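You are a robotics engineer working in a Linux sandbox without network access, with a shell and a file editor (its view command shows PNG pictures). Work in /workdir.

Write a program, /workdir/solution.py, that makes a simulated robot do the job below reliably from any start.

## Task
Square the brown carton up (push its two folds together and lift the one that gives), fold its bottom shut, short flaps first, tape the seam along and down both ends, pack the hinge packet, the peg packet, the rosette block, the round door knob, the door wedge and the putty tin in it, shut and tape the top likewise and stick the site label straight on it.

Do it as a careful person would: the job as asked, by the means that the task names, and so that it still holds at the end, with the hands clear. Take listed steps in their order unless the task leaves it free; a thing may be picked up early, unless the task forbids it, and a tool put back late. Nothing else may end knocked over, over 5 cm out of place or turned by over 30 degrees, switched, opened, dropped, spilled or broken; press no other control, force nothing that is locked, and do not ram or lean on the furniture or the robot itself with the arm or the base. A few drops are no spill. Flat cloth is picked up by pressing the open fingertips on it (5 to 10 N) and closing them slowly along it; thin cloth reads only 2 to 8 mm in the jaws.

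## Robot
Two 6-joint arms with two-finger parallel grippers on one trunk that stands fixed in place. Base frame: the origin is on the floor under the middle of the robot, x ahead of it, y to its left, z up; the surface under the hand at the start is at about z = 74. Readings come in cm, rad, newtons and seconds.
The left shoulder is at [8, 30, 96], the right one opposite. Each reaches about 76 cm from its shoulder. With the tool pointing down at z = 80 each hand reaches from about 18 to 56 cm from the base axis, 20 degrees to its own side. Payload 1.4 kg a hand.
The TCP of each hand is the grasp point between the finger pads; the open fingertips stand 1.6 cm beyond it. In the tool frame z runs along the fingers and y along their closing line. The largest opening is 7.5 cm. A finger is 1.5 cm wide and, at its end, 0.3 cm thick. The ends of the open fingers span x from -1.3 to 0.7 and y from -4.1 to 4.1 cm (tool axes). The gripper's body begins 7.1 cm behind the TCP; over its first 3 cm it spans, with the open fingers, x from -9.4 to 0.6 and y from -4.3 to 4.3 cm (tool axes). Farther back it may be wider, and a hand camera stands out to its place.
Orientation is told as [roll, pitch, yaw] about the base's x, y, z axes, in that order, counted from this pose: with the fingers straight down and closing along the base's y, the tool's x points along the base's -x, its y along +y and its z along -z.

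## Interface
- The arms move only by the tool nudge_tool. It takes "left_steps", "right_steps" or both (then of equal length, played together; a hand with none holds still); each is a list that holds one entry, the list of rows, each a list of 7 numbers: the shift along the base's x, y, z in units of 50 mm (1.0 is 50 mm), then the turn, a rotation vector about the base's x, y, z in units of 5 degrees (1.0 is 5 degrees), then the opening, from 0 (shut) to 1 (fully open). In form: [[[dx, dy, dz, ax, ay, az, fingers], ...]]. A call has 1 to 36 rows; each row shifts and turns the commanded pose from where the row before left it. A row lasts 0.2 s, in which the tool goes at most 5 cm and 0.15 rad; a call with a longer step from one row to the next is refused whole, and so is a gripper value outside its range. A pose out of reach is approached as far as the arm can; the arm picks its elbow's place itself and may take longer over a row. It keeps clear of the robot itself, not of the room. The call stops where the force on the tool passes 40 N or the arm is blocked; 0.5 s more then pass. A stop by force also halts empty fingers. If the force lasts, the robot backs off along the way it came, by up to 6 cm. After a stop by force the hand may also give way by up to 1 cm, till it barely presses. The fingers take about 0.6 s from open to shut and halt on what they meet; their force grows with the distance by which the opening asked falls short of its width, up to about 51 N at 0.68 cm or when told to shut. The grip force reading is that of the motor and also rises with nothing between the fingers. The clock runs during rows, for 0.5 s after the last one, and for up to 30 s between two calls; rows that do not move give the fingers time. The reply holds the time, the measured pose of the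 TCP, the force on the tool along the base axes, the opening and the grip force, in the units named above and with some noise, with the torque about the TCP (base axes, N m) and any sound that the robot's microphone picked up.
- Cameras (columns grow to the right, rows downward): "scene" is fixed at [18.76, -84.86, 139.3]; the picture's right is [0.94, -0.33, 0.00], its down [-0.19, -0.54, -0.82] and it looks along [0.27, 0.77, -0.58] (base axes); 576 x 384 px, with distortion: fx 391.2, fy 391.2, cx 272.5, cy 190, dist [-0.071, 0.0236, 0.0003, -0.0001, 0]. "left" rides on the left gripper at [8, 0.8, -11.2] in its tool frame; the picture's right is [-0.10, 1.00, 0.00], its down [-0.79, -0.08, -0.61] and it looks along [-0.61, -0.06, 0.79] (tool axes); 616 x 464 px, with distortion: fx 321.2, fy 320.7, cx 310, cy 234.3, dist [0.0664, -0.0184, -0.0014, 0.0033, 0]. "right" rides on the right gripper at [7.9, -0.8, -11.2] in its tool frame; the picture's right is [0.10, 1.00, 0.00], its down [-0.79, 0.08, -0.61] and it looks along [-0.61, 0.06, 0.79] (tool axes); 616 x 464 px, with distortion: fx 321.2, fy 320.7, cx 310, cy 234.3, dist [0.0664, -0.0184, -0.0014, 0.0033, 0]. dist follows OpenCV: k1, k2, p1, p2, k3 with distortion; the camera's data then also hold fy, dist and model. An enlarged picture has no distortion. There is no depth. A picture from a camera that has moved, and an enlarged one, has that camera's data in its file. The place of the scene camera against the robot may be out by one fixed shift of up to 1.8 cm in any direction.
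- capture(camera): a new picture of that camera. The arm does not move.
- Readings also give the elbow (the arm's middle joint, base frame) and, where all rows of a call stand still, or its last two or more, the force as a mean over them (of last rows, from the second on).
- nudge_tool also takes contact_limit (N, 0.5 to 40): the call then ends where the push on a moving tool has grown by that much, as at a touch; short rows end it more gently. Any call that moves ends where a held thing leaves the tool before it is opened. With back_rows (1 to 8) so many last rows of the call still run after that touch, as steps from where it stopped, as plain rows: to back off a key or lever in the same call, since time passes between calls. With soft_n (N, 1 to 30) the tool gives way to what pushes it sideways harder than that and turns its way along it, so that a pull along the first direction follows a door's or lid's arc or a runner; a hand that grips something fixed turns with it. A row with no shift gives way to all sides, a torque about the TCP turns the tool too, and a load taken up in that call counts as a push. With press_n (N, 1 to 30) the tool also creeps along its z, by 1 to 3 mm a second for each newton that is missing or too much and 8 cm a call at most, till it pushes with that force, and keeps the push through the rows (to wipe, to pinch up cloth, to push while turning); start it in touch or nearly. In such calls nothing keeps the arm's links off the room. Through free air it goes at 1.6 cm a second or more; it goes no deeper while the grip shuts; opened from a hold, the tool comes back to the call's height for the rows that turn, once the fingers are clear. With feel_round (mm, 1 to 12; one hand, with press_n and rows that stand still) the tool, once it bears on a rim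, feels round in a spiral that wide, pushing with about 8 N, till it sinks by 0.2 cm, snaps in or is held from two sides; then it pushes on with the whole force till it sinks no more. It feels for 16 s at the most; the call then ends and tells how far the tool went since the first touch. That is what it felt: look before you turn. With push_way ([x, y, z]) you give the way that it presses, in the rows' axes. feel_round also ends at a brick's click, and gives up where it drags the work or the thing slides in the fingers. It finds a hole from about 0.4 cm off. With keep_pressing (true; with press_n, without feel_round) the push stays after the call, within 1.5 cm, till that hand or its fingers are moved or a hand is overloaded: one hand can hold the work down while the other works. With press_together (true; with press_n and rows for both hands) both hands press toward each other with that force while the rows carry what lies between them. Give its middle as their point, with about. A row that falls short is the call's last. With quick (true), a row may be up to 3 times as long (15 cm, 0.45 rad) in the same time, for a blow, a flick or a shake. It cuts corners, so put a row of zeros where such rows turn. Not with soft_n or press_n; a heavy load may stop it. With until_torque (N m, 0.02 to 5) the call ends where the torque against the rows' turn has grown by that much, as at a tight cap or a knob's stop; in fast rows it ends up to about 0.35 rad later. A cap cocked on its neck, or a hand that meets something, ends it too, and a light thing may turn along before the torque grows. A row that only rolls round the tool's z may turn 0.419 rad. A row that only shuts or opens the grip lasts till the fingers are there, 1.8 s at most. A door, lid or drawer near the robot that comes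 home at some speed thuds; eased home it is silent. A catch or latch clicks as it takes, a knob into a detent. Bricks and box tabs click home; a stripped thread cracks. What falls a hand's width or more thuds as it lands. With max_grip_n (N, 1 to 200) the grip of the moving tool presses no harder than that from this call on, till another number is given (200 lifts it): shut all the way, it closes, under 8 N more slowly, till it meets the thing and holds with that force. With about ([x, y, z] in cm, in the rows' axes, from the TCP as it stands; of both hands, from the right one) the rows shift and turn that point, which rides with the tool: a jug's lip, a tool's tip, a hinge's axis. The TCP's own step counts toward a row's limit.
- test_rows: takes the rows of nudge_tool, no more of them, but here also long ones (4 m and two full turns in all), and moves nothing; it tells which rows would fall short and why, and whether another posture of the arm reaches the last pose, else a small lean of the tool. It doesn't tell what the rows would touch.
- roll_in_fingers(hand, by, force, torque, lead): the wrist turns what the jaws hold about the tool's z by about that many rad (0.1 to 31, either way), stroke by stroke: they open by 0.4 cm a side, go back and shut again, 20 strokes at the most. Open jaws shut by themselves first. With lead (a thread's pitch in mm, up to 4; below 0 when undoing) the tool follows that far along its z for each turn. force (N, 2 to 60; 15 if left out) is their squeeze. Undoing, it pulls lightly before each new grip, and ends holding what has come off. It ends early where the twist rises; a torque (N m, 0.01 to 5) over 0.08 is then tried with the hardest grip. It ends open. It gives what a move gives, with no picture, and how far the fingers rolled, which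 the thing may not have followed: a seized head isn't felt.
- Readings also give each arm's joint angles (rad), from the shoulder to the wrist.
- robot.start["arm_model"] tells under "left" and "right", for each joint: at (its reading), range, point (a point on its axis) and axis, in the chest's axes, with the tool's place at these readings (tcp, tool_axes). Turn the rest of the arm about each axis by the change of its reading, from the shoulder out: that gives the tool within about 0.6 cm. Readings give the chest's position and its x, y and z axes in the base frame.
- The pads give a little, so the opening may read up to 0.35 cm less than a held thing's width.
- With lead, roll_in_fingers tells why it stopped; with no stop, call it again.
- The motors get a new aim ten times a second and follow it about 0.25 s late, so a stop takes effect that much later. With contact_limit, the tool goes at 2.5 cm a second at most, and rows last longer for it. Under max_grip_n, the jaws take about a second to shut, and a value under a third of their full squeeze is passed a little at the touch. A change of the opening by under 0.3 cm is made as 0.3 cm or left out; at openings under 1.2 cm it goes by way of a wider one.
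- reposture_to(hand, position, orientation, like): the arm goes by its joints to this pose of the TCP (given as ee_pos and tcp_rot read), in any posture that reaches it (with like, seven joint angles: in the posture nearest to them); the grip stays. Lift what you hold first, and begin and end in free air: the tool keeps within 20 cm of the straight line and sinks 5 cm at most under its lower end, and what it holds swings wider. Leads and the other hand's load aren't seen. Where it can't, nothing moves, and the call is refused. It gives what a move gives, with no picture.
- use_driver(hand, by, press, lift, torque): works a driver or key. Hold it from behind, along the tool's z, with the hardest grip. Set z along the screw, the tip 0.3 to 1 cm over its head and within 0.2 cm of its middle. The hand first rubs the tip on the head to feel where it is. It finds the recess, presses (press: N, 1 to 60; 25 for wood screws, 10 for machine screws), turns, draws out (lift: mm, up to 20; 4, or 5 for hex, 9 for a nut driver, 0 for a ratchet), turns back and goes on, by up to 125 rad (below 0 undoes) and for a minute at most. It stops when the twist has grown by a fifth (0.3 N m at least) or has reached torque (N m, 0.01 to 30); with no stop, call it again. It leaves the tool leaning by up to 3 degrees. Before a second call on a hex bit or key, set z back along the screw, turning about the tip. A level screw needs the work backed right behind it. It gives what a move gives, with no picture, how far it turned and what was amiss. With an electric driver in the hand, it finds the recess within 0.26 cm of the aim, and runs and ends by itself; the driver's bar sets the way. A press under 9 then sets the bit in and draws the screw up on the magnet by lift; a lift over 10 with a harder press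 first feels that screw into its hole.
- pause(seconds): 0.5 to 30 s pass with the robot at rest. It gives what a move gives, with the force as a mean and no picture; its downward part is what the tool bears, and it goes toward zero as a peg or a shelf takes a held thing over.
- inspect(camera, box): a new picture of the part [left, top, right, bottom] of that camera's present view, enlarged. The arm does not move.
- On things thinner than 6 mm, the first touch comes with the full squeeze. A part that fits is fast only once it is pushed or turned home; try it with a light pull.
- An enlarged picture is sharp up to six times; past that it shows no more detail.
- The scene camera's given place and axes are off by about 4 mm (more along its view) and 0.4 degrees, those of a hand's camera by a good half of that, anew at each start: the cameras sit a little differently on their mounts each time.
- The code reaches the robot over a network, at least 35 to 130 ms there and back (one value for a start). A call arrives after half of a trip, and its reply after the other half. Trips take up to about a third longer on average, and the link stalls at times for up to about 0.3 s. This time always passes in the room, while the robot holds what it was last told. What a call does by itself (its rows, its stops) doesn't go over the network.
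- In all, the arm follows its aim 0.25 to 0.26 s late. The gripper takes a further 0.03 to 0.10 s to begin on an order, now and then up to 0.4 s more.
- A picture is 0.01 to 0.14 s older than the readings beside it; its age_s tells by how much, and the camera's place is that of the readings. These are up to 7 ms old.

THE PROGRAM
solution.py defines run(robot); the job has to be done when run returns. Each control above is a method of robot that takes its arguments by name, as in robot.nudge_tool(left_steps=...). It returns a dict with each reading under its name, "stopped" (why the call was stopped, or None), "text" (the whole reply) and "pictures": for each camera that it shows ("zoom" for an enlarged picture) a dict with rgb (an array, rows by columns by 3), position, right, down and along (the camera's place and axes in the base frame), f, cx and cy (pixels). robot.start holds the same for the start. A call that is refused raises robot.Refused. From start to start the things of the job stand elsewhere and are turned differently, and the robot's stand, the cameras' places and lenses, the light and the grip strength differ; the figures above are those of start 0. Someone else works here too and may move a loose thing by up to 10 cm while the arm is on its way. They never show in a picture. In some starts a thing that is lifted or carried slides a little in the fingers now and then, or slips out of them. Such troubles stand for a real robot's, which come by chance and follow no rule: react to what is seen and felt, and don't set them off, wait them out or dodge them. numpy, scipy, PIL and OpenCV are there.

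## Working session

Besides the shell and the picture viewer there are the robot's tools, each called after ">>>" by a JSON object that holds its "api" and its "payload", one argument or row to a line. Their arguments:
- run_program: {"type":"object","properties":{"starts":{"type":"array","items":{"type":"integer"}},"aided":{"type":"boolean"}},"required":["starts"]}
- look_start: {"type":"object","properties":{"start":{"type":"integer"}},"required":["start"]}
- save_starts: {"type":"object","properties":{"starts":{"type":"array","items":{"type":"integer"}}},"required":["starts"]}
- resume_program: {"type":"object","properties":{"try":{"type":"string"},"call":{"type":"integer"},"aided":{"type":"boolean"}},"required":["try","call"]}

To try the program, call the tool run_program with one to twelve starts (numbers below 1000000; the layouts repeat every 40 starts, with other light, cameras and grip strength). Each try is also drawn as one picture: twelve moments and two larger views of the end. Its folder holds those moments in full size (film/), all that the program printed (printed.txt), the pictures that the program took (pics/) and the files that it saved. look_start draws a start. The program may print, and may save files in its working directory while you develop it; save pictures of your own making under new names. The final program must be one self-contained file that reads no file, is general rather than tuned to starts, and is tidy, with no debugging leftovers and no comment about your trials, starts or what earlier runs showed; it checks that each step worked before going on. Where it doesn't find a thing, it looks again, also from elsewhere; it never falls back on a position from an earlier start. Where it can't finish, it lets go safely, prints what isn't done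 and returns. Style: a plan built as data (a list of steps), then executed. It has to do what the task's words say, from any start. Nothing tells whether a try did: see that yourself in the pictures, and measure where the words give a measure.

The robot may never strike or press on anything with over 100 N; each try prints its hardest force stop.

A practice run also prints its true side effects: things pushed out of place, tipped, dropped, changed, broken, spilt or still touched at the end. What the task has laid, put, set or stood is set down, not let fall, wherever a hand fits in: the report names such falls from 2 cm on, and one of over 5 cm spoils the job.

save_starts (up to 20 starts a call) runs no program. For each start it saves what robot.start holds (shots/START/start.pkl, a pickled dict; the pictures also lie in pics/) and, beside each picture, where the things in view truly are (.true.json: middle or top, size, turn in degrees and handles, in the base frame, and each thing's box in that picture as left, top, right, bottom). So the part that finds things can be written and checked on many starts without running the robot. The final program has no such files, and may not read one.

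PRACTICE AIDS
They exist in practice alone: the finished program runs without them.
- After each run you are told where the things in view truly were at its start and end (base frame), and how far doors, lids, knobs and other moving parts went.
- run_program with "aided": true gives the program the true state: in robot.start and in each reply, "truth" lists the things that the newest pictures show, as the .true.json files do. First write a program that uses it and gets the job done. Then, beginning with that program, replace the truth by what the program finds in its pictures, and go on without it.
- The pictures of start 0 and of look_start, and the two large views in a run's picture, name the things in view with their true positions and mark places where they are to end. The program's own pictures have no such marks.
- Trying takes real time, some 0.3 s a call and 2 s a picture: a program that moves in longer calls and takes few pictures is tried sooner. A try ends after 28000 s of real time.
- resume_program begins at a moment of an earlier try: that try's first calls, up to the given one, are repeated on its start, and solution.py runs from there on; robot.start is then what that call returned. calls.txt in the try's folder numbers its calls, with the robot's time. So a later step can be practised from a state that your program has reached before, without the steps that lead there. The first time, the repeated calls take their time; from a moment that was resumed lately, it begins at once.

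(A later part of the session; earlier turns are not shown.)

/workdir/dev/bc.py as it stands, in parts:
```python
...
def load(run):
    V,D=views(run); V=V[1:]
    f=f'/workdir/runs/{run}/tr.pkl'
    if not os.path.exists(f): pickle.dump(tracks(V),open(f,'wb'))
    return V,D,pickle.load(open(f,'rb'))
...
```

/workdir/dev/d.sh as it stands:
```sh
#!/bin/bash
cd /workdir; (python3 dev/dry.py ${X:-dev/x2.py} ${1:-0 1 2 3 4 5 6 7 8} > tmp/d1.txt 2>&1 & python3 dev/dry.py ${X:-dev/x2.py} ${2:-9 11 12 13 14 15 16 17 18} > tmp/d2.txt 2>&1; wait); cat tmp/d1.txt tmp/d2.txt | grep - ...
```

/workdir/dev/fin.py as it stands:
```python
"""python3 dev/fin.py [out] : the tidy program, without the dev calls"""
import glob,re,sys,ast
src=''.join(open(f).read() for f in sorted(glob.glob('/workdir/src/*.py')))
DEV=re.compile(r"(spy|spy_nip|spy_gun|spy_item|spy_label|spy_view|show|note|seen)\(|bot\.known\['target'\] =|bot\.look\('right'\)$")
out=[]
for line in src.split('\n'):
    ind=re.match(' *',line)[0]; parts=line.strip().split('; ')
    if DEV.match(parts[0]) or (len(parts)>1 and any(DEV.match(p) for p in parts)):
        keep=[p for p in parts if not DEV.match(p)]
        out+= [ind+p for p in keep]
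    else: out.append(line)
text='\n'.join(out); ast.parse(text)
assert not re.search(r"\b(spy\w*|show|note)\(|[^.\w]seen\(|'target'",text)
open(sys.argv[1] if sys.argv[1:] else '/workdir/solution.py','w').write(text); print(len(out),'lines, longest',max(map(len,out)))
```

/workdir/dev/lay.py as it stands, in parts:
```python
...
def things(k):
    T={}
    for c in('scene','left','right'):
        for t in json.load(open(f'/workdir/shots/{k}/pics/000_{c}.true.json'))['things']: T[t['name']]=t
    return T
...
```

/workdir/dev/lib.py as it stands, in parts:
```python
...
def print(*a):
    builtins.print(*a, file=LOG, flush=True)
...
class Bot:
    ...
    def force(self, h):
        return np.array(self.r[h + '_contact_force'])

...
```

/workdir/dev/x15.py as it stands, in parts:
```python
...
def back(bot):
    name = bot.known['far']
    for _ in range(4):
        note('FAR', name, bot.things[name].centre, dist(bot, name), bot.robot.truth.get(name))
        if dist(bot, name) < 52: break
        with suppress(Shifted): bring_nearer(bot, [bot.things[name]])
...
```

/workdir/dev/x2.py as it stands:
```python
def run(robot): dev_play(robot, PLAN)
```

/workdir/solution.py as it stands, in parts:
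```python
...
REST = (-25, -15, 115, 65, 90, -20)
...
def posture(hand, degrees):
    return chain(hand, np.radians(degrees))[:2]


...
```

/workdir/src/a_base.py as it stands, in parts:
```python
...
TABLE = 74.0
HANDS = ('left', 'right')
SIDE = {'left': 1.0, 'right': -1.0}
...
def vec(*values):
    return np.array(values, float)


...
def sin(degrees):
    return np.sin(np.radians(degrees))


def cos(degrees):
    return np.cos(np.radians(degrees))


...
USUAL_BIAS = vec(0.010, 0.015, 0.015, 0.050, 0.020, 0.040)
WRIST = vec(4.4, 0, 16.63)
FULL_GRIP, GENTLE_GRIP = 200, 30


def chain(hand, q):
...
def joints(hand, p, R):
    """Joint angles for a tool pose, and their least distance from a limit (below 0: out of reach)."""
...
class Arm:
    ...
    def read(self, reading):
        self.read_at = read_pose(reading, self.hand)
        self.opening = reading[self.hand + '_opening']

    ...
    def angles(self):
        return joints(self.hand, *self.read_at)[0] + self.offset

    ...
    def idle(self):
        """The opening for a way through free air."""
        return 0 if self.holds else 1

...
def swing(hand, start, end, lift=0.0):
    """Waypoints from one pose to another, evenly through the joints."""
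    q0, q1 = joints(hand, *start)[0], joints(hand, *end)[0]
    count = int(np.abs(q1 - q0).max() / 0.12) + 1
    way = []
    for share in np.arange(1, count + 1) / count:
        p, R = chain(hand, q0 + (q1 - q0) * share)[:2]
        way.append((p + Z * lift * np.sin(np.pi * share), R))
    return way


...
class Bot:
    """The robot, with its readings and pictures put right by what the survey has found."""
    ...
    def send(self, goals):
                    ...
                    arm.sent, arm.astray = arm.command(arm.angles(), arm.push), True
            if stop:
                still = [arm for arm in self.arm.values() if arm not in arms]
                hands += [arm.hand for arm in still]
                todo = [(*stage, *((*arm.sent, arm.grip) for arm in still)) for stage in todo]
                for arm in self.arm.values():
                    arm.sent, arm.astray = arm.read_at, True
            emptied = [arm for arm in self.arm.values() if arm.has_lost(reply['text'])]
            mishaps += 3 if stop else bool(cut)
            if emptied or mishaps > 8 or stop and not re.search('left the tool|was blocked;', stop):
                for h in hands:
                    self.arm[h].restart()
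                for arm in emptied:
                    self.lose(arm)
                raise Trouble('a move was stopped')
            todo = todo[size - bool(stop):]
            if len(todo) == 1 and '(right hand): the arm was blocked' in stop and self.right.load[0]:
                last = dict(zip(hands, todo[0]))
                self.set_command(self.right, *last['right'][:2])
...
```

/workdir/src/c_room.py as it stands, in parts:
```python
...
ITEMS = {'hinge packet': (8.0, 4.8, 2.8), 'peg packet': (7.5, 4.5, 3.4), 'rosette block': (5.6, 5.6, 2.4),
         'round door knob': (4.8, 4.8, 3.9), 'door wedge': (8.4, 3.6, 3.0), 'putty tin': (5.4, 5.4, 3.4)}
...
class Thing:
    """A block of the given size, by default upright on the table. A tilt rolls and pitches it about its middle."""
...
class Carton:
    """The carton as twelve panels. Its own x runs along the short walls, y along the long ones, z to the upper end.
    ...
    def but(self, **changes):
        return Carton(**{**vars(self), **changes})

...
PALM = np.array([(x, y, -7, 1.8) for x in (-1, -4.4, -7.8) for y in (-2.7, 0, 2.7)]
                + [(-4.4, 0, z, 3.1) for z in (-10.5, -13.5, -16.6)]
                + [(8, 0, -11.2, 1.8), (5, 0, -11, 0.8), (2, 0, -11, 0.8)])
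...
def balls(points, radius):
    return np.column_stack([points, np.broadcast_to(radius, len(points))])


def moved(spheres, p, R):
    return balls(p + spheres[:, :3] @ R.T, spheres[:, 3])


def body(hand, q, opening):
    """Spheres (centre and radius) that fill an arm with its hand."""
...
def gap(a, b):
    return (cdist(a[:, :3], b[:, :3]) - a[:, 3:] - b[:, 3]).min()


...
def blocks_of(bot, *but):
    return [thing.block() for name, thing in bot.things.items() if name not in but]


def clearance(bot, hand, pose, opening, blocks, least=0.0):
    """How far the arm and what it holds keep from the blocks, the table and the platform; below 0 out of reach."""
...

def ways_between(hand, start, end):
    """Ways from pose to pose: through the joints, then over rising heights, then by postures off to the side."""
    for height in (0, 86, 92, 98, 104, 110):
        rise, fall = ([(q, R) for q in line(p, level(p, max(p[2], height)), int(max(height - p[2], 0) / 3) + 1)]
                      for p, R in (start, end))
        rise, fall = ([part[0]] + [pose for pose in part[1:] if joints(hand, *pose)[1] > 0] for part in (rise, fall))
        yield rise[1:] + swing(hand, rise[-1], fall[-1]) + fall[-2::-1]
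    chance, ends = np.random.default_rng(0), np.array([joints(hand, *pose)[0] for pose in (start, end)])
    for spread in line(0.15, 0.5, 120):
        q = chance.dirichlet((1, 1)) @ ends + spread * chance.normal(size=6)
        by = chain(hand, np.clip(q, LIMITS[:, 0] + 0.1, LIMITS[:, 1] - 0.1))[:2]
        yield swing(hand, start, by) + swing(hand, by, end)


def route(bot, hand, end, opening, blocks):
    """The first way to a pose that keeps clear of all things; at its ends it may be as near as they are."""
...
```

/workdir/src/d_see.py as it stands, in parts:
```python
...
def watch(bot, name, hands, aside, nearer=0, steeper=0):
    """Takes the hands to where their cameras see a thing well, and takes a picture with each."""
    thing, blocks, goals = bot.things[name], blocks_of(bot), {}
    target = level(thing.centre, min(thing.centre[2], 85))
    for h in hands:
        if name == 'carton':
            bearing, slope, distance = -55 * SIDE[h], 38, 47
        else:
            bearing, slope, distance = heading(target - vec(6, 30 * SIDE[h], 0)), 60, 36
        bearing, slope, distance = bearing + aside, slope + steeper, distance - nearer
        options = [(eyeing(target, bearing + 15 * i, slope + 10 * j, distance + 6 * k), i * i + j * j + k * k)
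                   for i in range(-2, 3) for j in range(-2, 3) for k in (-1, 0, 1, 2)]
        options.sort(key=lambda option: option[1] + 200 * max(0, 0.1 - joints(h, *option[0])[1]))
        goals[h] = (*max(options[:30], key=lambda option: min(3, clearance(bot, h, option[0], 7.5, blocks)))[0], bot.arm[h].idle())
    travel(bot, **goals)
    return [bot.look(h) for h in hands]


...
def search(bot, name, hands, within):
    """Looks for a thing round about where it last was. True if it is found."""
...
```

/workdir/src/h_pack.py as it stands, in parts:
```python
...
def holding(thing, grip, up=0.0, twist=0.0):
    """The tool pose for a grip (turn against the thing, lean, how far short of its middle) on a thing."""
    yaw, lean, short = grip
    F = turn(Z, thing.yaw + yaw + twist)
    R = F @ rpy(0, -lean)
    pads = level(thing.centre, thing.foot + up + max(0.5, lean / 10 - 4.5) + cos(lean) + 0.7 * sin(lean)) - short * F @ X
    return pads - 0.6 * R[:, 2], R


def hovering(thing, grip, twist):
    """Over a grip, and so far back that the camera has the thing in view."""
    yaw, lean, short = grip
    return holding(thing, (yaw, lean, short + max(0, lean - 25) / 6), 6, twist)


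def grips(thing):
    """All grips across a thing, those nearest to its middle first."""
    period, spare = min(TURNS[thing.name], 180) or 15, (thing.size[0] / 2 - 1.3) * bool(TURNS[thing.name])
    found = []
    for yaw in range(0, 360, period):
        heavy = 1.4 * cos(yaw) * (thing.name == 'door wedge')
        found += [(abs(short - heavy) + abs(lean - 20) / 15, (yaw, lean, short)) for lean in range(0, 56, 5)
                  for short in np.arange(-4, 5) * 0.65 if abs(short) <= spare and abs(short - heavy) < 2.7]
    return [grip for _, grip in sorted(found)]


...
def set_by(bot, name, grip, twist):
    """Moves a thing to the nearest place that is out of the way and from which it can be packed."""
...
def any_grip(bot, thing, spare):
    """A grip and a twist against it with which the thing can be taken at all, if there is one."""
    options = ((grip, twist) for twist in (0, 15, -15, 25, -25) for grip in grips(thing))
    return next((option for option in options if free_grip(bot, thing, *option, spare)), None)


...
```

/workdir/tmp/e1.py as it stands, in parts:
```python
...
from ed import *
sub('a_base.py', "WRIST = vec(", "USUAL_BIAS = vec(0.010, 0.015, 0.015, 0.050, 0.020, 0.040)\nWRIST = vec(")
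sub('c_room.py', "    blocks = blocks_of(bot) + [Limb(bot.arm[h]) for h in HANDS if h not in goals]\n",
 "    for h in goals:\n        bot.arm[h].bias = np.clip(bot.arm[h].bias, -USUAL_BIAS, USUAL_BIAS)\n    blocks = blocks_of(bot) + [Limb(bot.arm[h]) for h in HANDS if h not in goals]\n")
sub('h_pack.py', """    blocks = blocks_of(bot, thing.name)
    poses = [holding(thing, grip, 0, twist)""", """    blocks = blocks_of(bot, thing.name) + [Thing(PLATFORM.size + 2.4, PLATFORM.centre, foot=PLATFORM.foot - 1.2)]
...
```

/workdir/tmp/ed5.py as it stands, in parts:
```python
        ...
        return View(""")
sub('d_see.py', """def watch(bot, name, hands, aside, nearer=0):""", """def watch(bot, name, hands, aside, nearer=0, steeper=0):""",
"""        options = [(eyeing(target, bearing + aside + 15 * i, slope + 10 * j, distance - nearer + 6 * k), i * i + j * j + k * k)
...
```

```bash
cd /workdir; ls -l --time-style=+%T runs/135_start28/printed.txt runs/135_start32/printed.txt runs/135_start28/pics/ | sed -n '1,2p;6p'; python3 - <<'E'
def sub(f,*p):
    f='src/'+f; s=open(f).read()
    for a,b in zip(p[::2],p[1::2]):
        assert s.count(a)==1,(f,a,s.count(a)); s=s.replace(a,b)
    open(f,'w').write(s)
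sub('a_base.py',
"WRIST = vec(4.4, 0, 16.63)\n","WRIST = vec(4.4, 0, 16.63)\n# With the elbow under this angle the arm is so nearly straight that its friction may read as a great force.\nSTRETCHED = 0.72\n",
"    count = int(np.abs(q1 - q0).max() / 0.12) + 1\n","    count = int(np.abs(q1 - q0).max() / (0.06 if min(q0[2], q1[2]) < STRETCHED else 0.12)) + 1\n",
"""            mishaps += 3 if stop else bool(cut)
            if emptied or mishaps > 8 or stop and not re.search('left the tool|was blocked;', stop):
""","""            friction = any(f'({arm.hand} hand): the force' in stop and arm.angles()[2] < STRETCHED for arm in arms)
            mishaps += 2 if friction else 3 if stop else bool(cut)
            if emptied or mishaps > 8 or stop and not (friction or re.search('left the tool|was blocked;', stop)):
""")
sub('c_room.py',
"def ways_between(hand, start, end):",
'''def camera_room(hand, pose):
    """How far the hand's camera keeps from the shoulder and upper arm of its own arm."""
    spheres = body(hand, joints(hand, *pose)[0], 7.5)
    return gap(moved(PALM[-3:], *pose), np.vstack([spheres[-6:], balls([(6, 30 * SIDE[hand], 91)], 5)]))


def ways_between(hand, start, end):''')
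sub('d_see.py',
"        goals[h] = (*max(options[:30], key=lambda option: min(3, clearance(bot, h, option[0], 7.5, blocks)))[0], bot.arm[h].idle())\n",
"""        poses = [pose for pose, _ in options if camera_room(h, pose) > 2][:30]
        goals[h] = (*max(poses, key=lambda pose: min(3, clearance(bot, h, pose, 7.5, blocks))), bot.arm[h].idle())
""")
sub('h_pack.py',
"cos(lean) + 0.7 * sin(lean))","cos(lean) + 0.7 * abs(sin(lean)))",
"def grips(thing):\n","def grips(thing, leans=range(0, 56, 5)):\n",
"for lean in range(0, 56, 5)\n","for lean in leans\n",
'''    """A grip and a twist against it with which the thing can be taken at all, if there is one."""
    options = ((grip, twist) for twist in (0, 15, -15, 25, -25) for grip in grips(thing))
''','''    """A grip and a twist against it with which the thing can be taken at all; close to the robot, the hand leans back."""
    options = ((grip, twist) for some in (grips(thing), grips(thing, (-10, -20, -30))) for twist in (0, 15, -15, 25, -25)
               for grip in some)
''')
E
python3 dev/fin.py; cat > tmp/t31.py <<'E'
import pickle,numpy as np,time
np.set_printoptions(precision=1,suppress=True,linewidth=160)
exec(open('/workdir/solution.py').read())
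class R0: start=pickle.load(open('/workdir/shots/0/start.pkl','rb'))
bot=Bot(R0); bot.known['edges']=(21,-70,70); bot.known['work place']=vec(39,0,TABLE)
box=Carton(vec(39,0,0),0,lower=[90]*4); n='round door knob'
bot.right.aim=posture('right',REST)
def travel(b,**g):
    for h in g:
        w=route(b,h,g[h][:2],1,blocks_of(b)); print('   watch',h,w[-1][0],np.degrees(joints(h,*w[-1][:2])[0]).round(),'self',round(min(camera_room(h,q[:2]) for q in w),1),'clear',round(clearance(b,h,w[-1][:2],7.5,blocks_of(b),-1),1))
Bot.look=lambda *a:0
def take(*a): pass
def set_down(b,t,p,R): print('   set down',t.centre,round(t.yaw))
bot.things={'carton':box}; bot.left.aim=posture('left',REST)
for x in (39,45):
    bot.things['carton']=box.but(place=vec(x,0,TABLE))
    for a in (0,25,-25): watch(bot,'carton',HANDS,a)
for n,yaws in (('round door knob',(0,)),('hinge packet',(0,45,90))):
  for x in (23.2,22,21):
   for yaw in yaws:
    t=Thing(ITEMS[n],(x,37.2),yaw,name=n); bot.things={'carton':box,n:t}
    g=any_grip(bot,t,.5) or any_grip(bot,t,.2); print(n,x,yaw,g)
    if g:
        set_by(bot,n,*g); bot.left.aim=hovering(t,*g)
        if x==23.2 and not yaw:
            for aside in (0,25,-25): watch(bot,n,['left'],aside)
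            for aside in (35,-35): watch(bot,n,['left'],aside,10)
E
time python3 tmp/t31.py
```

```text
-rw-r--r-- 1 agent agent   124 13:48:37 runs/135_start28/printed.txt
-rw-r--r-- 1 agent agent   177 13:49:31 runs/135_start32/printed.txt
-rw-r--r-- 1 agent agent    271 00:00:00 000_left.json
2537 lines, longest 140
   watch left [ 25.1  19.9 103.1] [ 20. -28. 116.  65.  72. -31.] self 7.2 clear 12.4
   watch right [ 25.1 -19.9 103.1] [ 20. -28. 116.  65.  72. -31.] self 7.2 clear 12.4
   watch left [ 17.9  12.2 103.1] [ 64. -29. 117.  65. 107.  30.] self 5.6 clear 13.0
   watch right [ 34.8 -23.9 103.1] [  2.   0.  93.  79.  59. -76.] self 8.2 clear 13.1
   watch left [ 34.8  23.9 103.1] [  2.   0.  93.  79.  59. -76.] self 8.2 clear 13.1
   watch right [ 17.9 -12.2 103.1] [ 64. -29. 117.  65. 107.  30.] self 5.6 clear 13.0
   watch left [ 31.1  19.9 103.1] [ 15. -16. 108.  61.  70. -35.] self 7.8 clear 12.4
   watch right [ 31.1 -19.9 103.1] [ 15. -16. 108.  61.  70. -35.] self 7.8 clear 12.4
   watch left [ 23.9  12.2 103.1] [ 48. -22. 114.  58. 100.  16.] self 6.7 clear 13.0
   watch right [ 40.8 -23.9 103.1] [  2.  14.  78.  81.  59. -76.] self 8.6 clear 13.1
   watch left [ 40.8  23.9 103.1] [  2.  14.  78.  81.  59. -76.] self 8.6 clear 13.1
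   watch right [ 23.9 -12.2 103.1] [ 48. -22. 114.  58. 100.  16.] self 6.7 clear 13.0
round door knob 23.2 0 ((0, -20, np.float64(0.0)), 0)
   set down [27.8 40.1 76. ] 25
   watch left [18.9 36.6 98.6] [-23. -19. 119.  80.  90. -15.] self 2.7 clear 10.8
   watch left [17.7 31.2 97.5] [-10. -35. 129.  78.  96.  37.] self 2.2 clear 9.6
   watch left [15.  37.5 97.5] [-35. -35. 129.  78.  84. -37.] self 4.0 clear 9.6
   watch left [19.9 32.  94. ] [-12. -30. 134.  68.  97.  45.] self 2.4 clear 6.2
   watch left [23.  37.2 83.6] [-21. -10. 147.  34.  85. -32.] self 3.8 clear 3.8
round door knob 22 0 ((0, -30, np.float64(0.0)), 0)
   set down [27.8 40.1 76. ] 25
round door knob 21 0 ((0, -30, np.float64(0.0)), 0)
   set down [27.8 40.1 76. ] 25
hinge packet 23.2 0 ((0, -20, np.float64(0.0)), 0)
   set down [27.8 40.1 75.4] 55
   watch left [18.9 36.6 98. ] [-23. -19. 120.  79.  90. -15.] self 2.5 clear 10.3
   watch left [17.7 31.2 96.9] [-10. -35. 130.  77.  96.  37.] self 2.0 clear 9.1
   watch left [15.  37.5 96.9] [-35. -35. 130.  77.  84. -37.] self 3.8 clear 9.1
   watch left [19.9 32.  93.5] [-12. -30. 136.  67.  97.  45.] self 2.3 clear 5.6
   watch left [23.  37.2 83.1] [-21.  -9. 148.  33.  85. -32.] self 4.0 clear 3.7
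hinge packet 23.2 45 ((0, -20, np.float64(0.0)), 0)
   set down [27.8 40.1 75.4] 55
hinge packet 23.2 90 ((180, 0, np.float64(-1.9500000000000002)), 25)
   set down [27.8 40.1 75.4] -125
hinge packet 22 0 ((0, -20, np.float64(-0.65)), 0)
   set down [27.8 40.1 75.4] 55
hinge packet 22 45 ((0, -20, np.float64(-0.65)), 0)
   set down [27.8 40.1 75.4] 55
hinge packet 22 90 ((180, -30, np.float64(-2.6)), 25)
   set down [27.8 40.1 75.4] -125
hinge packet 21 0 ((0, -30, np.float64(0.0)), 0)
   set down [27.8 40.1 75.4] 55
hinge packet 21 45 ((0, -20, np.float64(-1.9500000000000002)), 0)
   set down [27.8 40.1 75.4] 55
hinge packet 21 90 None
real	0m29.965s
user	0m30.029s
sys	0m0.063s
```

```bash
cd /workdir; X=dev/x2.py N=10 dev/d.sh "2" "5"; tail -qn1 tmp/d1.txt tmp/d2.txt; python3 dev/fin.py; cp solution.py tmp/clean_4.py
```

```text
  5 lay_tape: feeder 0.5 r [ 40. -25.  98.] Lroll:2
t 1002
t 985
2537 lines, longest 140
```

>>> {"api": "run_program", "payload": {
  "starts": [31,35,36,37,38,39,471,475]
}}

```text
start 31: the program ran to its end; ended at 1605 s after 755 calls; force stops 0; side effects: none; picture: runs/138_start31/film.png
truly, at the start (base frame, cm): brown carton middle [30.8, 15.5, 74.2], turned -91.0 degrees; hinge packet middle [35.8, 32.6, 75.4], turned 4.0 degrees; brown carton inside top [26.3, 15.5, 82.8], turned -91.0 degrees; peg packet middle [48.5, 51.1, 75.7], turned 124.0 degrees; rosette block middle [54.6, 40.5, 75.2], turned -166.0 degrees; round door knob middle [24.7, 37.2, 75.9], turned -102.0 degrees; door wedge middle [53.0, 26.3, 75.5], turned 26.0 degrees; putty tin middle [33.7, 53.6, 75.7], turned -69.0 degrees; site label middle [39.2, -43.9, 81.5], turned -108.0 degrees; brown carton back wall middle [30.6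, -1.5, 75.2], turned to 178.0 degrees (shut 90.0, open 0.0); brown carton back bottom flap middle [21.2, -1.4, 75.2], turned to 0.0 degrees (shut 90.0, open 0.0); brown carton back top flap middle [40.0, -1.6, 75.2], turned to 0.0 degrees (shut 90.0, open 0.0); brown carton front bottom flap middle [21.4, 15.5, 74.2], turned to 0.0 degrees (shut 90.0, open 0.0); brown carton left wall middle [30.8, 19.0, 74.9], turned to 2.0 degrees (shut 90.0, open 0.0); brown carton left bottom flap middle [21.8, 19.1, 74.9], turned to 0.0 degrees (shut 90.0, open 0.0); brown carton front top flap middle [40.2, 15.4, 74.2], turned to 0.0 degrees (shut 90.0, open 0.0)
truly, at the end (base frame, cm): brown carton middle [49.9, -4.0, 79.2], turned -92.0 degrees; site label middle [37.0, -3.7, 84.5], turned -2.0 degrees; label feeder middle [41.7, -44.7, 77.7], turned -108.0 degrees; blue tape gun middle [40.4, -26.3, 76.9], turned -10.0 degrees; brown carton right wall middle [40.9, -16.1, 79.2], turned to 88.7 degrees (shut 90.0, open 0.0); brown carton right top flap middle [40.9, -11.8, 83.6], turned to 93.8 degrees (shut 90.0, open 0.0); brown carton left wall middle [41.6, 8.2, 79.2], turned to 88.7 degrees (shut 90.0, open 0.0); brown carton right bottom flap middle [40.9, -11.8, 74.5], turned to 89.7 degrees (shut 90.0, open 0.0); brown carton back top flap middle [36.9, -4.0, 84.3], turned to 90.3 degrees (shut 90.0, open 0.0); brown carton back wall middle [32.6, -3.9, 79.2], turned to 91.3 degrees (shut 90.0, open 0.0); brown carton front top flap middle [45.6, -3.9, 84.3], turned to 90.1 degrees (shut 90.0, open 0.0)
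truly, parts that move: brown carton back wall turns from 90 (shut) to 0 (open) degrees: 178 at the start, 45 to 178 on the way, 91.3 at the end; brown carton back bottom flap turns from 90 (shut) to 0 (open) degrees: 0 at the start, -1.4 to 90.4 on the way, 90 at the end; brown carton back top flap turns from 90 (shut) to 0 (open) degrees: 0 at the start, -1.1 to 90.3 on the way, 90.3 at the end; brown carton front bottom flap turns from 90 (shut) to 0 (open) degrees: 0 at the start, -0.2 to 90.4 on the way, 90 at the end; brown carton left wall turns from 90 (shut) to 0 (open) degrees: 2 at the start, 2 to 131.8 on the way, 88.7 at the end; brown carton left bottom flap turns from 90 (shut) to 0 (open) degrees: 0 at the start, -0.1 to 162.8 on the way, 89.7 at the end; brown carton front top flap turns from 90 (shut) to 0 (open) degrees: 0 at the start, -1.5 to 90.3 on the way, 90.1 at the end; brown carton left top flap turns from 90 (shut) to 0 (open) degrees: 0 at the start, 0 to 140.7 on the way, 90 at the end
The carton is packed, taped and labelled.

start 35: the program ran to its end; ended at 1606 s after 774 calls; force stops 0; side effects: none; picture: runs/138_start35/film.png
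truly, at the start (base frame, cm): brown carton middle [49.1, 13.5, 74.2], turned -86.0 degrees; hinge packet middle [45.8, 42.6, 75.4], turned -114.0 degrees; brown carton inside top [44.7, 13.2, 82.8], turned -86.0 degrees; peg packet middle [63.0, 31.8, 75.7], turned -76.0 degrees; rosette block middle [72.9, 20.1, 75.2], turned 165.0 degrees; round door knob middle [71.3, 30.9, 75.9], turned 103.0 degrees; door wedge middle [53.2, 31.5, 75.5], turned -148.0 degrees; putty tin middle [61.4, 46.0, 75.7], turned 72.0 degrees; site label middle [52.0, -40.0, 81.5], turned -90.0 degrees; brown carton back bottom flap middle [40.8, -4.0, 75.2], turned to 0.0 degrees (shut 90.0, open 0.0); brown carton right bottom flap middle [41.5, -7.5, 74.5], turned to -0.0 degrees (shut 90.0, open 0.0); brown carton left bottom flap middle [40.0, 16.4, 74.9], turned to 0.0 degrees (shut 90.0, open 0.0); brown carton front bottom flap middle [39.8, 12.9, 74.2], turned to 0.0 degrees (shut 90.0, open 0.0); brown carton back wall middle [50.2, -3.5, 75.2], turned to 178.0 degrees (shut 90.0, open 0.0); brown carton left wall middle [48.9, 17.0, 74.9], turned to 2.0 degrees (shut 90.0, open 0.0); brown carton left top flap middle [57.9, 17.6, 74.9], turned to 0.0 degrees (shut 90.0, open 0.0)
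truly, at the end (base frame, cm): brown carton middle [53.7, -4.4, 79.2], turned -92.0 degrees; site label middle [40.8, -4.4, 84.5], turned -3.0 degrees; label feeder middle [54.6, -40.0, 77.7], turned -90.0 degrees; brown carton right wall middle [44.6, -16.4, 79.2], turned to 89.0 degrees (shut 90.0, open 0.0); brown carton right top flap middle [44.7, -12.1, 83.6], turned to 93.7 degrees (shut 90.0, open 0.0); brown carton back top flap middle [40.7, -4.2, 84.3], turned to 90.3 degrees (shut 90.0, open 0.0); brown carton back wall middle [36.3, -4.1, 79.2], turned to 91.0 degrees (shut 90.0, open 0.0); blue tape gun middle [55.4, -24.9, 76.9], turned 6.0 degrees
truly, parts that move: brown carton back bottom flap turns from 90 (shut) to 0 (open) degrees: 0 at the start, -2.5 to 90.6 on the way, 90 at the end; brown carton right bottom flap turns from 90 (shut) to 0 (open) degrees: -0 at the start, -0.6 to 165.6 on the way, 89.7 at the end; brown carton left bottom flap turns from 90 (shut) to 0 (open) degrees: 0 at the start, 0 to 163.8 on the way, 89.7 at the end; brown carton front bottom flap turns from 90 (shut) to 0 (open) degrees: 0 at the start, -0.1 to 90.7 on the way, 90 at the end; brown carton back wall turns from 90 (shut) to 0 (open) degrees: 178 at the start, 45 to 178 on the way, 91 at the end; brown carton left wall turns from 90 (shut) to 0 (open) degrees: 2 at the start, 2 to 131 on the way, 89 at the end; brown carton left top flap turns from 90 (shut) to 0 (open) degrees: 0 at the start, 0 to 140.8 on the way, 90 at the end; brown carton front top flap turns from 90 (shut) to 0 (open) degrees: 0 at the start, 0 to 90.3 on the way, 90.1 at the end
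The carton is packed, taped and labelled.

start 36: the program ran to its end; ended at 1711 s after 804 calls; force stops 1, the hardest at 40 N; side effects: none; picture: runs/138_start36/film.png
truly, at the start (base frame, cm): hinge packet middle [31.5, 50.2, 75.4], turned -61.0 degrees; brown carton inside top [43.2, 24.6, 82.8], turned -119.0 degrees; peg packet middle [43.4, 57.3, 75.7], turned 106.0 degrees; rosette block middle [59.2, 61.2, 75.2], turned 100.0 degrees; round door knob middle [42.3, 47.5, 75.9], turned -119.0 degrees; door wedge middle [64.6, 39.3, 75.5], turned 76.0 degrees; putty tin middle [57.3, 46.3, 75.7], turned 90.0 degrees; site label middle [39.5, -33.5, 81.5], turned -112.0 degrees; brown carton right bottom flap middle [29.4, 8.7, 74.5], turned to -0.0 degrees (shut 90.0, open 0.0); brown carton right wall middle [37.3, 4.4, 74.5], turned to 2.0 degrees (shut 90.0, open 0.0); brown carton back bottom flap middle [30.7, 12.0, 75.2], turned to 0.0 degrees (shut 90.0, open 0.0); brown carton back wall middle [39.0, 7.5, 75.2], turned to 178.0 degrees (shut 90.0, open 0.0); brown carton right top flap middle [45.2, 0.1, 74.5], turned to -0.0 degrees (shut 90.0, open 0.0); brown carton back top flap middle [47.2, 3.0, 75.2], turned to 0.0 degrees (shut 90.0, open 0.0); blue tape gun middle [44.9, -14.8, 76.9], turned -9.0 degrees; brown carton front bottom flap middle [38.8, 26.9, 74.2], turned to 0.0 degrees (shut 90.0, open 0.0)
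truly, at the end (base frame, cm): brown carton middle [50.5, 7.6, 79.2], turned -93.0 degrees; site label middle [37.5, 7.9, 84.5], turned -1.0 degrees; label feeder middle [41.9, -34.5, 77.7], turned -111.0 degrees; brown carton left wall middle [42.4, 20.1, 79.2], turned to 89.4 degrees (shut 90.0, open 0.0); brown carton left top flap middle [42.3, 15.8, 83.9], turned to 89.9 degrees (shut 90.0, open 0.0); brown carton back top flap middle [37.4, 8.1, 84.3], turned to 90.2 degrees (shut 90.0, open 0.0); brown carton back wall middle [33.1, 8.3, 79.2], turned to 90.6 degrees (shut 90.0, open 0.0); blue tape gun middle [45.6, -14.4, 76.9], turned -8.0 degrees; brown carton front top flap middle [46.2, 7.8, 84.3], turned to 90.1 degrees (shut 90.0, open 0.0); brown carton right wall middle [41.2, -4.2, 79.2], turned to 89.4 degrees (shut 90.0, open 0.0)
truly, parts that move: brown carton right bottom flap turns from 90 (shut) to 0 (open) degrees: -0 at the start, -1.2 to 165.3 on the way, 89.7 at the end; brown carton right wall turns from 90 (shut) to 0 (open) degrees: 2 at the start, 2 to 135 on the way, 89.4 at the end; brown carton back bottom flap turns from 90 (shut) to 0 (open) degrees: 0 at the start, -1.7 to 90.6 on the way, 90 at the end; brown carton back wall turns from 90 (shut) to 0 (open) degrees: 178 at the start, 45 to 178 on the way, 90.6 at the end; brown carton right top flap turns from 90 (shut) to 0 (open) degrees: -0 at the start, -1.5 to 152.6 on the way, 92.8 at the end; brown carton back top flap turns from 90 (shut) to 0 (open) degrees: 0 at the start, -0.8 to 90.4 on the way, 90.2 at the end; brown carton front bottom flap turns from 90 (shut) to 0 (open) degrees: 0 at the start, -0.3 to 90.7 on the way, 90 at the end; brown carton left bottom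 flap turns from 90 (shut) to 0 (open) degrees: 0 at the start, -0.9 to 161.7 on the way, 89.7 at the end
Trying again to pack thing 2 of 6: a move was stopped.
The carton is packed, taped and labelled.

start 37: the program ran to its end; ended at 1660 s after 804 calls; force stops 0; side effects: none; picture: runs/138_start37/film.png
truly, at the start (base frame, cm): brown carton middle [43.5, 4.0, 74.2], turned -90.0 degrees; hinge packet middle [33.0, 22.0, 75.4], turned -2.0 degrees; brown carton inside top [39.0, 4.0, 82.8], turned -90.0 degrees; peg packet middle [34.5, 41.5, 75.7], turned 108.0 degrees; rosette block middle [47.3, 41.5, 75.2], turned -122.0 degrees; round door knob middle [58.8, 23.4, 75.9], turned 10.0 degrees; door wedge middle [62.5, 2.2, 75.5], turned 70.0 degrees; putty tin middle [46.0, 23.6, 75.7], turned -165.0 degrees; site label middle [42.0, -50.0, 81.5], turned -90.0 degrees; brown carton left bottom flap middle [34.5, 7.5, 74.9], turned to 0.0 degrees (shut 90.0, open 0.0); brown carton left wall middle [43.5, 7.5, 74.9], turned to 2.0 degrees (shut 90.0, open 0.0); brown carton front bottom flap middle [34.1, 4.0, 74.2], turned to 0.0 degrees (shut 90.0, open 0.0); label feeder middle [44.6, -50.0, 77.7], turned -90.0 degrees; blue tape gun middle [45.9, -35.3, 76.9], turned 5.0 degrees; brown carton left top flap middle [52.5, 7.5, 74.9], turned to 0.0 degrees (shut 90.0, open 0.0); brown carton front top flap middle [52.9, 4.0, 74.2], turned to 0.0 degrees (shut 90.0, open 0.0)
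truly, at the end (base frame, cm): brown carton middle [50.3, -4.6, 79.2], turned -92.0 degrees; site label middle [37.5, -3.1, 84.5], turned 0.0 degrees; label feeder middle [44.6, -50.0, 77.7], turned -90.0 degrees; blue tape gun middle [45.5, -35.6, 76.9], turned 5.0 degrees; brown carton right wall middle [41.3, -16.7, 79.2], turned to 88.6 degrees (shut 90.0, open 0.0); brown carton right top flap middle [41.3, -12.4, 83.7], turned to 92.6 degrees (shut 90.0, open 0.0); brown carton back top flap middle [37.3, -4.6, 84.3], turned to 90.2 degrees (shut 90.0, open 0.0); brown carton back wall middle [33.0, -4.5, 79.2], turned to 91.4 degrees (shut 90.0, open 0.0); brown carton left wall middle [42.0, 7.6, 79.2], turned to 88.6 degrees (shut 90.0, open 0.0); brown carton front top flap middle [46.0, -4.5, 84.3], turned to 89.9 degrees (shut 90.0, open 0.0); brown carton left top flap middle [42.0, 3.3, 83.9], turned to 89.9 degrees (shut 90.0, open 0.0)
truly, parts that move: brown carton left bottom flap turns from 90 (shut) to 0 (open) degrees: 0 at the start, 0 to 163.3 on the way, 89.7 at the end; brown carton left wall turns from 90 (shut) to 0 (open) degrees: 2 at the start, 2 to 131.5 on the way, 88.6 at the end; brown carton front bottom flap turns from 90 (shut) to 0 (open) degrees: 0 at the start, -0.5 to 90.5 on the way, 90 at the end; brown carton left top flap turns from 90 (shut) to 0 (open) degrees: 0 at the start, 0 to 140.7 on the way, 89.9 at the end; brown carton front top flap turns from 90 (shut) to 0 (open) degrees: 0 at the start, -1.4 to 90.3 on the way, 89.9 at the end; brown carton right bottom flap turns from 90 (shut) to 0 (open) degrees: -0 at the start, -1 to 164.3 on the way, 89.7 at the end; brown carton back bottom flap turns from 90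 (shut) to 0 (open) degrees: 0 at the start, -2.3 to 90.5 on the way, 90 at the end; brown carton right wall turns from 90 (shut) to 0 (open) degrees: 2 at the start, 2 to 135 on the way, 88.6 at the end
The carton is packed, taped and labelled.

start 38: the program ran to its end; ended at 1546 s after 738 calls; force stops 0; side effects: none; picture: runs/138_start38/film.png
truly, at the start (base frame, cm): brown carton middle [36.9, 20.0, 74.2], turned -76.0 degrees; hinge packet middle [41.7, 37.6, 75.4], turned -169.0 degrees; brown carton inside top [32.5, 18.9, 82.8], turned -76.0 degrees; peg packet middle [44.7, 49.4, 75.7], turned 165.0 degrees; rosette block middle [35.5, 60.9, 75.2], turned 149.0 degrees; round door knob middle [26.5, 43.0, 75.9], turned 24.0 degrees; door wedge middle [53.2, 32.0, 75.5], turned 121.0 degrees; putty tin middle [58.7, 44.0, 75.7], turned 114.0 degrees; brown carton back bottom flap middle [31.8, 1.3, 75.2], turned to 0.0 degrees (shut 90.0, open 0.0); brown carton back wall middle [40.9, 3.5, 75.2], turned to 178.0 degrees (shut 90.0, open 0.0); brown carton front bottom flap middle [27.7, 17.8, 74.2], turned to 0.0 degrees (shut 90.0, open 0.0); brown carton left bottom flap middle [27.3, 21.3, 74.9], turned to 0.0 degrees (shut 90.0, open 0.0); brown carton left wall middle [36.0, 23.4, 74.9], turned to 2.0 degrees (shut 90.0, open 0.0); brown carton back top flap middle [50.0, 5.8, 75.2], turned to 0.0 degrees (shut 90.0, open 0.0); blue tape gun middle [37.6, -18.6, 76.9], turned 1.0 degrees; brown carton left top flap middle [44.8, 25.6, 74.9], turned to 0.0 degrees (shut 90.0, open 0.0)
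truly, at the end (base frame, cm): brown carton middle [49.9, 4.6, 79.2], turned -90.0 degrees; site label middle [37.0, 4.2, 84.5], turned 1.0 degrees; label feeder middle [48.7, -36.9, 77.7], turned -107.0 degrees; brown carton left wall middle [41.2, 16.6, 79.2], turned to 88.6 degrees (shut 90.0, open 0.0); blue tape gun middle [38.4, -18.2, 76.9], turned 3.0 degrees; brown carton back top flap middle [36.8, 4.3, 84.3], turned to 90.2 degrees (shut 90.0, open 0.0); brown carton back wall middle [32.5, 4.3, 79.2], turned to 91.4 degrees (shut 90.0, open 0.0); brown carton right wall middle [41.1, -7.8, 79.2], turned to 88.6 degrees (shut 90.0, open 0.0); brown carton front top flap middle [45.6, 4.6, 84.3], turned to 90.0 degrees (shut 90.0, open 0.0); brown carton right top flap middle [41.1, -3.4, 83.7], turned to 92.5 degrees (shut 90.0, open 0.0)
truly, parts that move: brown carton back bottom flap turns from 90 (shut) to 0 (open) degrees: 0 at the start, -2.5 to 90.5 on the way, 90 at the end; brown carton back wall turns from 90 (shut) to 0 (open) degrees: 178 at the start, 45 to 178 on the way, 91.4 at the end; brown carton front bottom flap turns from 90 (shut) to 0 (open) degrees: 0 at the start, -0.1 to 90.4 on the way, 90 at the end; brown carton left bottom flap turns from 90 (shut) to 0 (open) degrees: 0 at the start, -1 to 162.6 on the way, 89.7 at the end; brown carton left wall turns from 90 (shut) to 0 (open) degrees: 2 at the start, 2 to 133.2 on the way, 88.6 at the end; brown carton back top flap turns from 90 (shut) to 0 (open) degrees: 0 at the start, -1.5 to 90.4 on the way, 90.2 at the end; brown carton left top flap turns from 90 (shut) to 0 (open) degrees: 0 at the start, 0 to 140.7 on the way, 89.9 at the end; brown carton front top flap turns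 from 90 (shut) to 0 (open) degrees: 0 at the start, -0.6 to 90.3 on the way, 90 at the end
The carton is packed, taped and labelled.

start 39: the program ran to its end; ended at 1597 s after 763 calls; force stops 0; side effects: none; picture: runs/138_start39/film.png
truly, at the start (base frame, cm): brown carton middle [52.2, 16.4, 74.2], turned -84.0 degrees; hinge packet middle [38.0, 37.1, 75.4], turned -116.0 degrees; brown carton inside top [47.8, 16.0, 82.8], turned -84.0 degrees; peg packet middle [36.8, 53.2, 75.7], turned -49.0 degrees; rosette block middle [46.9, 59.4, 75.2], turned 114.0 degrees; round door knob middle [62.1, 43.9, 75.9], turned -131.0 degrees; door wedge middle [30.8, 23.8, 75.5], turned -22.0 degrees; putty tin middle [47.6, 44.0, 75.7], turned 54.0 degrees; site label middle [43.1, -36.7, 81.5], turned -87.0 degrees; brown carton back bottom flap middle [44.7, -1.5, 75.2], turned to 0.0 degrees (shut 90.0, open 0.0); brown carton left bottom flap middle [42.9, 19.0, 74.9], turned to 0.0 degrees (shut 90.0, open 0.0); brown carton right bottom flap middle [45.5, -4.9, 74.5], turned to -0.0 degrees (shut 90.0, open 0.0); brown carton front bottom flap middle [42.9, 15.4, 74.2], turned to 0.0 degrees (shut 90.0, open 0.0); brown carton left wall middle [51.9, 19.9, 74.9], turned to 2.0 degrees (shut 90.0, open 0.0); brown carton back wall middle [54.1, -0.5, 75.2], turned to 178.0 degrees (shut 90.0, open 0.0); blue tape gun middle [52.3, -18.4, 76.9], turned -11.0 degrees
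truly, at the end (base frame, cm): brown carton middle [50.1, 3.9, 79.2], turned -87.0 degrees; site label middle [37.5, 3.6, 84.5], turned 3.0 degrees; label feeder middle [45.7, -36.6, 77.7], turned -87.0 degrees; brown carton left wall middle [40.9, 15.6, 79.2], turned to 89.6 degrees (shut 90.0, open 0.0); brown carton right wall middle [42.0, -8.8, 79.2], turned to 89.6 degrees (shut 90.0, open 0.0); brown carton right top flap middle [41.8, -4.4, 83.7], turned to 92.2 degrees (shut 90.0, open 0.0); blue tape gun middle [51.8, -17.6, 76.9], turned -11.0 degrees; brown carton back top flap middle [37.1, 3.2, 84.3], turned to 90.2 degrees (shut 90.0, open 0.0); brown carton back wall middle [32.8, 3.0, 79.2], turned to 90.4 degrees (shut 90.0, open 0.0)
truly, parts that move: brown carton back bottom flap turns from 90 (shut) to 0 (open) degrees: 0 at the start, -3.5 to 90.6 on the way, 90 at the end; brown carton left bottom flap turns from 90 (shut) to 0 (open) degrees: 0 at the start, -1.2 to 162.2 on the way, 89.7 at the end; brown carton right bottom flap turns from 90 (shut) to 0 (open) degrees: -0 at the start, -1.4 to 165.5 on the way, 89.7 at the end; brown carton front bottom flap turns from 90 (shut) to 0 (open) degrees: 0 at the start, -0.8 to 90.7 on the way, 90 at the end; brown carton left wall turns from 90 (shut) to 0 (open) degrees: 2 at the start, 2 to 133.7 on the way, 89.6 at the end; brown carton back wall turns from 90 (shut) to 0 (open) degrees: 178 at the start, 45 to 178 on the way, 90.4 at the end; brown carton left top flap turns from 90 (shut) to 0 (open) degrees: 0 at the start, -0.4 to 140.7 on the way, 89.9 at the end; brown carton front top flap turns from 90 (shut) to 0 (open) degrees: 0 at the start, -0.5 to 90.4 on the way, 90.1 at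 the end
The carton is packed, taped and labelled.

start 471: the program ran to its end; ended at 1284 s after 648 calls; force stops 0; side effects: none; picture: runs/138_start471/film.png
truly, at the start (base frame, cm): brown carton middle [30.8, 15.5, 74.2], turned -91.0 degrees; hinge packet middle [35.8, 32.6, 75.4], turned 4.0 degrees; brown carton inside top [26.3, 15.5, 82.8], turned -91.0 degrees; peg packet middle [48.5, 51.1, 75.7], turned 124.0 degrees; rosette block middle [54.6, 40.5, 75.2], turned -166.0 degrees; round door knob middle [24.7, 37.2, 75.9], turned -102.0 degrees; door wedge middle [53.0, 26.3, 75.5], turned 26.0 degrees; putty tin middle [33.7, 53.6, 75.7], turned -69.0 degrees; site label middle [39.2, -43.9, 81.5], turned -108.0 degrees; brown carton back wall middle [30.6, -1.5, 75.2], turned to 178.0 degrees (shut 90.0, open 0.0); brown carton back bottom flap middle [21.2, -1.4, 75.2], turned to 0.0 degrees (shut 90.0, open 0.0); brown carton left wall middle [30.8, 19.0, 74.9], turned to 2.0 degrees (shut 90.0, open 0.0); brown carton left bottom flap middle [21.8, 19.1, 74.9], turned to 0.0 degrees (shut 90.0, open 0.0); brown carton front bottom flap middle [21.4, 15.5, 74.2], turned to 0.0 degrees (shut 90.0, open 0.0); brown carton back top flap middle [40.0, -1.6, 75.2], turned to 0.0 degrees (shut 90.0, open 0.0); brown carton left top flap middle [39.8, 18.9, 74.9], turned to 0.0 degrees (shut 90.0, open 0.0)
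truly, at the end (base frame, cm): brown carton middle [30.6, -0.7, 79.2], turned 89.0 degrees; brown carton inside top [39.3, -0.8, 74.8], turned 89.0 degrees; peg packet middle [42.6, -0.1, 76.2], turned 90.0 degrees; rosette block middle [36.1, -7.9, 75.9], turned 89.0 degrees; round door knob middle [23.9, 35.3, 76.0], turned -134.0 degrees; door wedge middle [43.1, -8.2, 76.2], turned -91.0 degrees; putty tin middle [36.2, -1.0, 79.0], turned -159.0 degrees; site label middle [39.2, -43.9, 81.5], turned -108.0 degrees; blue tape gun middle [21.4, -55.1, 76.9], turned 18.0 degrees; label feeder middle [41.7, -44.7, 77.7], turned -108.0 degrees; brown carton right top flap middle [39.4, 11.7, 88.2], turned to -1.5 degrees (shut 90.0, open 0.0); brown carton left top flap middle [39.2, -12.7, 88.2], turned to 0.3 degrees (shut 90.0, open 0.0); brown carton right wall middle [39.4, 11.6, 79.2], turned to 88.0 degrees (shut 90.0, open 0.0); brown carton left wall middle [39.2, -12.7, 79.2], turned to 88.0 degrees (shut 90.0, open 0.0); brown carton front top flap middle [30.7, -0.7, 88.6], turned to 1.1 degrees (shut 90.0, open 0.0); brown carton left bottom flap middle [39.1, -8.4, 74.5], turned to 89.8 degrees (shut 90.0, open 0.0)
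truly, parts that move: brown carton back wall turns from 90 (shut) to 0 (open) degrees: 178 at the start, 45 to 178 on the way, 92 at the end; brown carton back bottom flap turns from 90 (shut) to 0 (open) degrees: 0 at the start, -1.3 to 90.5 on the way, 90.1 at the end; brown carton left wall turns from 90 (shut) to 0 (open) degrees: 2 at the start, 2 to 131.7 on the way, 88 at the end; brown carton left bottom flap turns from 90 (shut) to 0 (open) degrees: 0 at the start, 0 to 163.1 on the way, 89.8 at the end; brown carton front bottom flap turns from 90 (shut) to 0 (open) degrees: 0 at the start, -0.3 to 90.5 on the way, 90.1 at the end; brown carton back top flap turns from 90 (shut) to 0 (open) degrees: 0 at the start, -1 to 1.8 on the way, 1.4 at the end; brown carton left top flap turns from 90 (shut) to 0 (open) degrees: 0 at the start, 0 to 0.4 on the way, 0.3 at the end; brown carton front top flap turns from 90 (shut) to 0 (open) degrees: 0 at the start, 0 to 1.3 on the way, 1.1 at the end
Trying again to pack thing 6 of 6: the round door knob is not rightly in the fingers.
Trying again to pack thing 6 of 6: a move was stopped.
Trying again to pack thing 6 of 6: a move was stopped.
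Not done: pack thing 6 of 6 (a move was stopped); fold the top shut and tape its seam; turn the carton round; tape the top down its other end; put the tape gun back; stick the label on.

start 475: the program ran to its end; ended at 1620 s after 785 calls; force stops 0; side effects: none; picture: runs/138_start475/film.png
truly, at the start (base frame, cm): brown carton middle [49.1, 13.5, 74.2], turned -86.0 degrees; hinge packet middle [45.8, 42.6, 75.4], turned -114.0 degrees; brown carton inside top [44.7, 13.2, 82.8], turned -86.0 degrees; peg packet middle [63.0, 31.8, 75.7], turned -76.0 degrees; rosette block middle [72.9, 20.1, 75.2], turned 165.0 degrees; round door knob middle [71.3, 30.9, 75.9], turned 103.0 degrees; door wedge middle [53.2, 31.5, 75.5], turned -148.0 degrees; putty tin middle [61.4, 46.0, 75.7], turned 72.0 degrees; site label middle [52.0, -40.0, 81.5], turned -90.0 degrees; brown carton back bottom flap middle [40.8, -4.0, 75.2], turned to 0.0 degrees (shut 90.0, open 0.0); brown carton left bottom flap middle [40.0, 16.4, 74.9], turned to 0.0 degrees (shut 90.0, open 0.0); brown carton right bottom flap middle [41.5, -7.5, 74.5], turned to -0.0 degrees (shut 90.0, open 0.0); brown carton front bottom flap middle [39.8, 12.9, 74.2], turned to 0.0 degrees (shut 90.0, open 0.0); brown carton left wall middle [48.9, 17.0, 74.9], turned to 2.0 degrees (shut 90.0, open 0.0); brown carton back wall middle [50.2, -3.5, 75.2], turned to 178.0 degrees (shut 90.0, open 0.0); brown carton right wall middle [50.4, -7.0, 74.5], turned to 2.0 degrees (shut 90.0, open 0.0)
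truly, at the end (base frame, cm): brown carton middle [53.6, -4.6, 79.2], turned -94.0 degrees; site label middle [40.7, -3.9, 84.5], turned -2.0 degrees; brown carton right wall middle [44.2, -16.4, 79.2], turned to 88.7 degrees (shut 90.0, open 0.0); label feeder middle [54.6, -40.0, 77.7], turned -90.0 degrees; brown carton right top flap middle [44.3, -12.1, 83.6], turned to 94.0 degrees (shut 90.0, open 0.0); brown carton back top flap middle [40.6, -4.1, 84.3], turned to 90.3 degrees (shut 90.0, open 0.0); brown carton back wall middle [36.2, -3.9, 79.2], turned to 91.3 degrees (shut 90.0, open 0.0); blue tape gun middle [56.5, -25.4, 76.9], turned 11.0 degrees
truly, parts that move: brown carton back bottom flap turns from 90 (shut) to 0 (open) degrees: 0 at the start, -3 to 90.5 on the way, 90 at the end; brown carton left bottom flap turns from 90 (shut) to 0 (open) degrees: 0 at the start, 0 to 163.6 on the way, 89.7 at the end; brown carton right bottom flap turns from 90 (shut) to 0 (open) degrees: -0 at the start, -1.5 to 165.3 on the way, 89.7 at the end; brown carton front bottom flap turns from 90 (shut) to 0 (open) degrees: 0 at the start, -0.7 to 90.5 on the way, 90 at the end; brown carton left wall turns from 90 (shut) to 0 (open) degrees: 2 at the start, 2 to 129.3 on the way, 88.7 at the end; brown carton back wall turns from 90 (shut) to 0 (open) degrees: 178 at the start, 45 to 178 on the way, 91.3 at the end; brown carton right wall turns from 90 (shut) to 0 (open) degrees: 2 at the start, 2 to 135 on the way, 88.7 at the end; brown carton left top flap turns from 90 (shut) to 0 (open) degrees: 0 at the start, 0 to 140.7 on the way, 90 at the end
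The carton is packed, taped and labelled.
```

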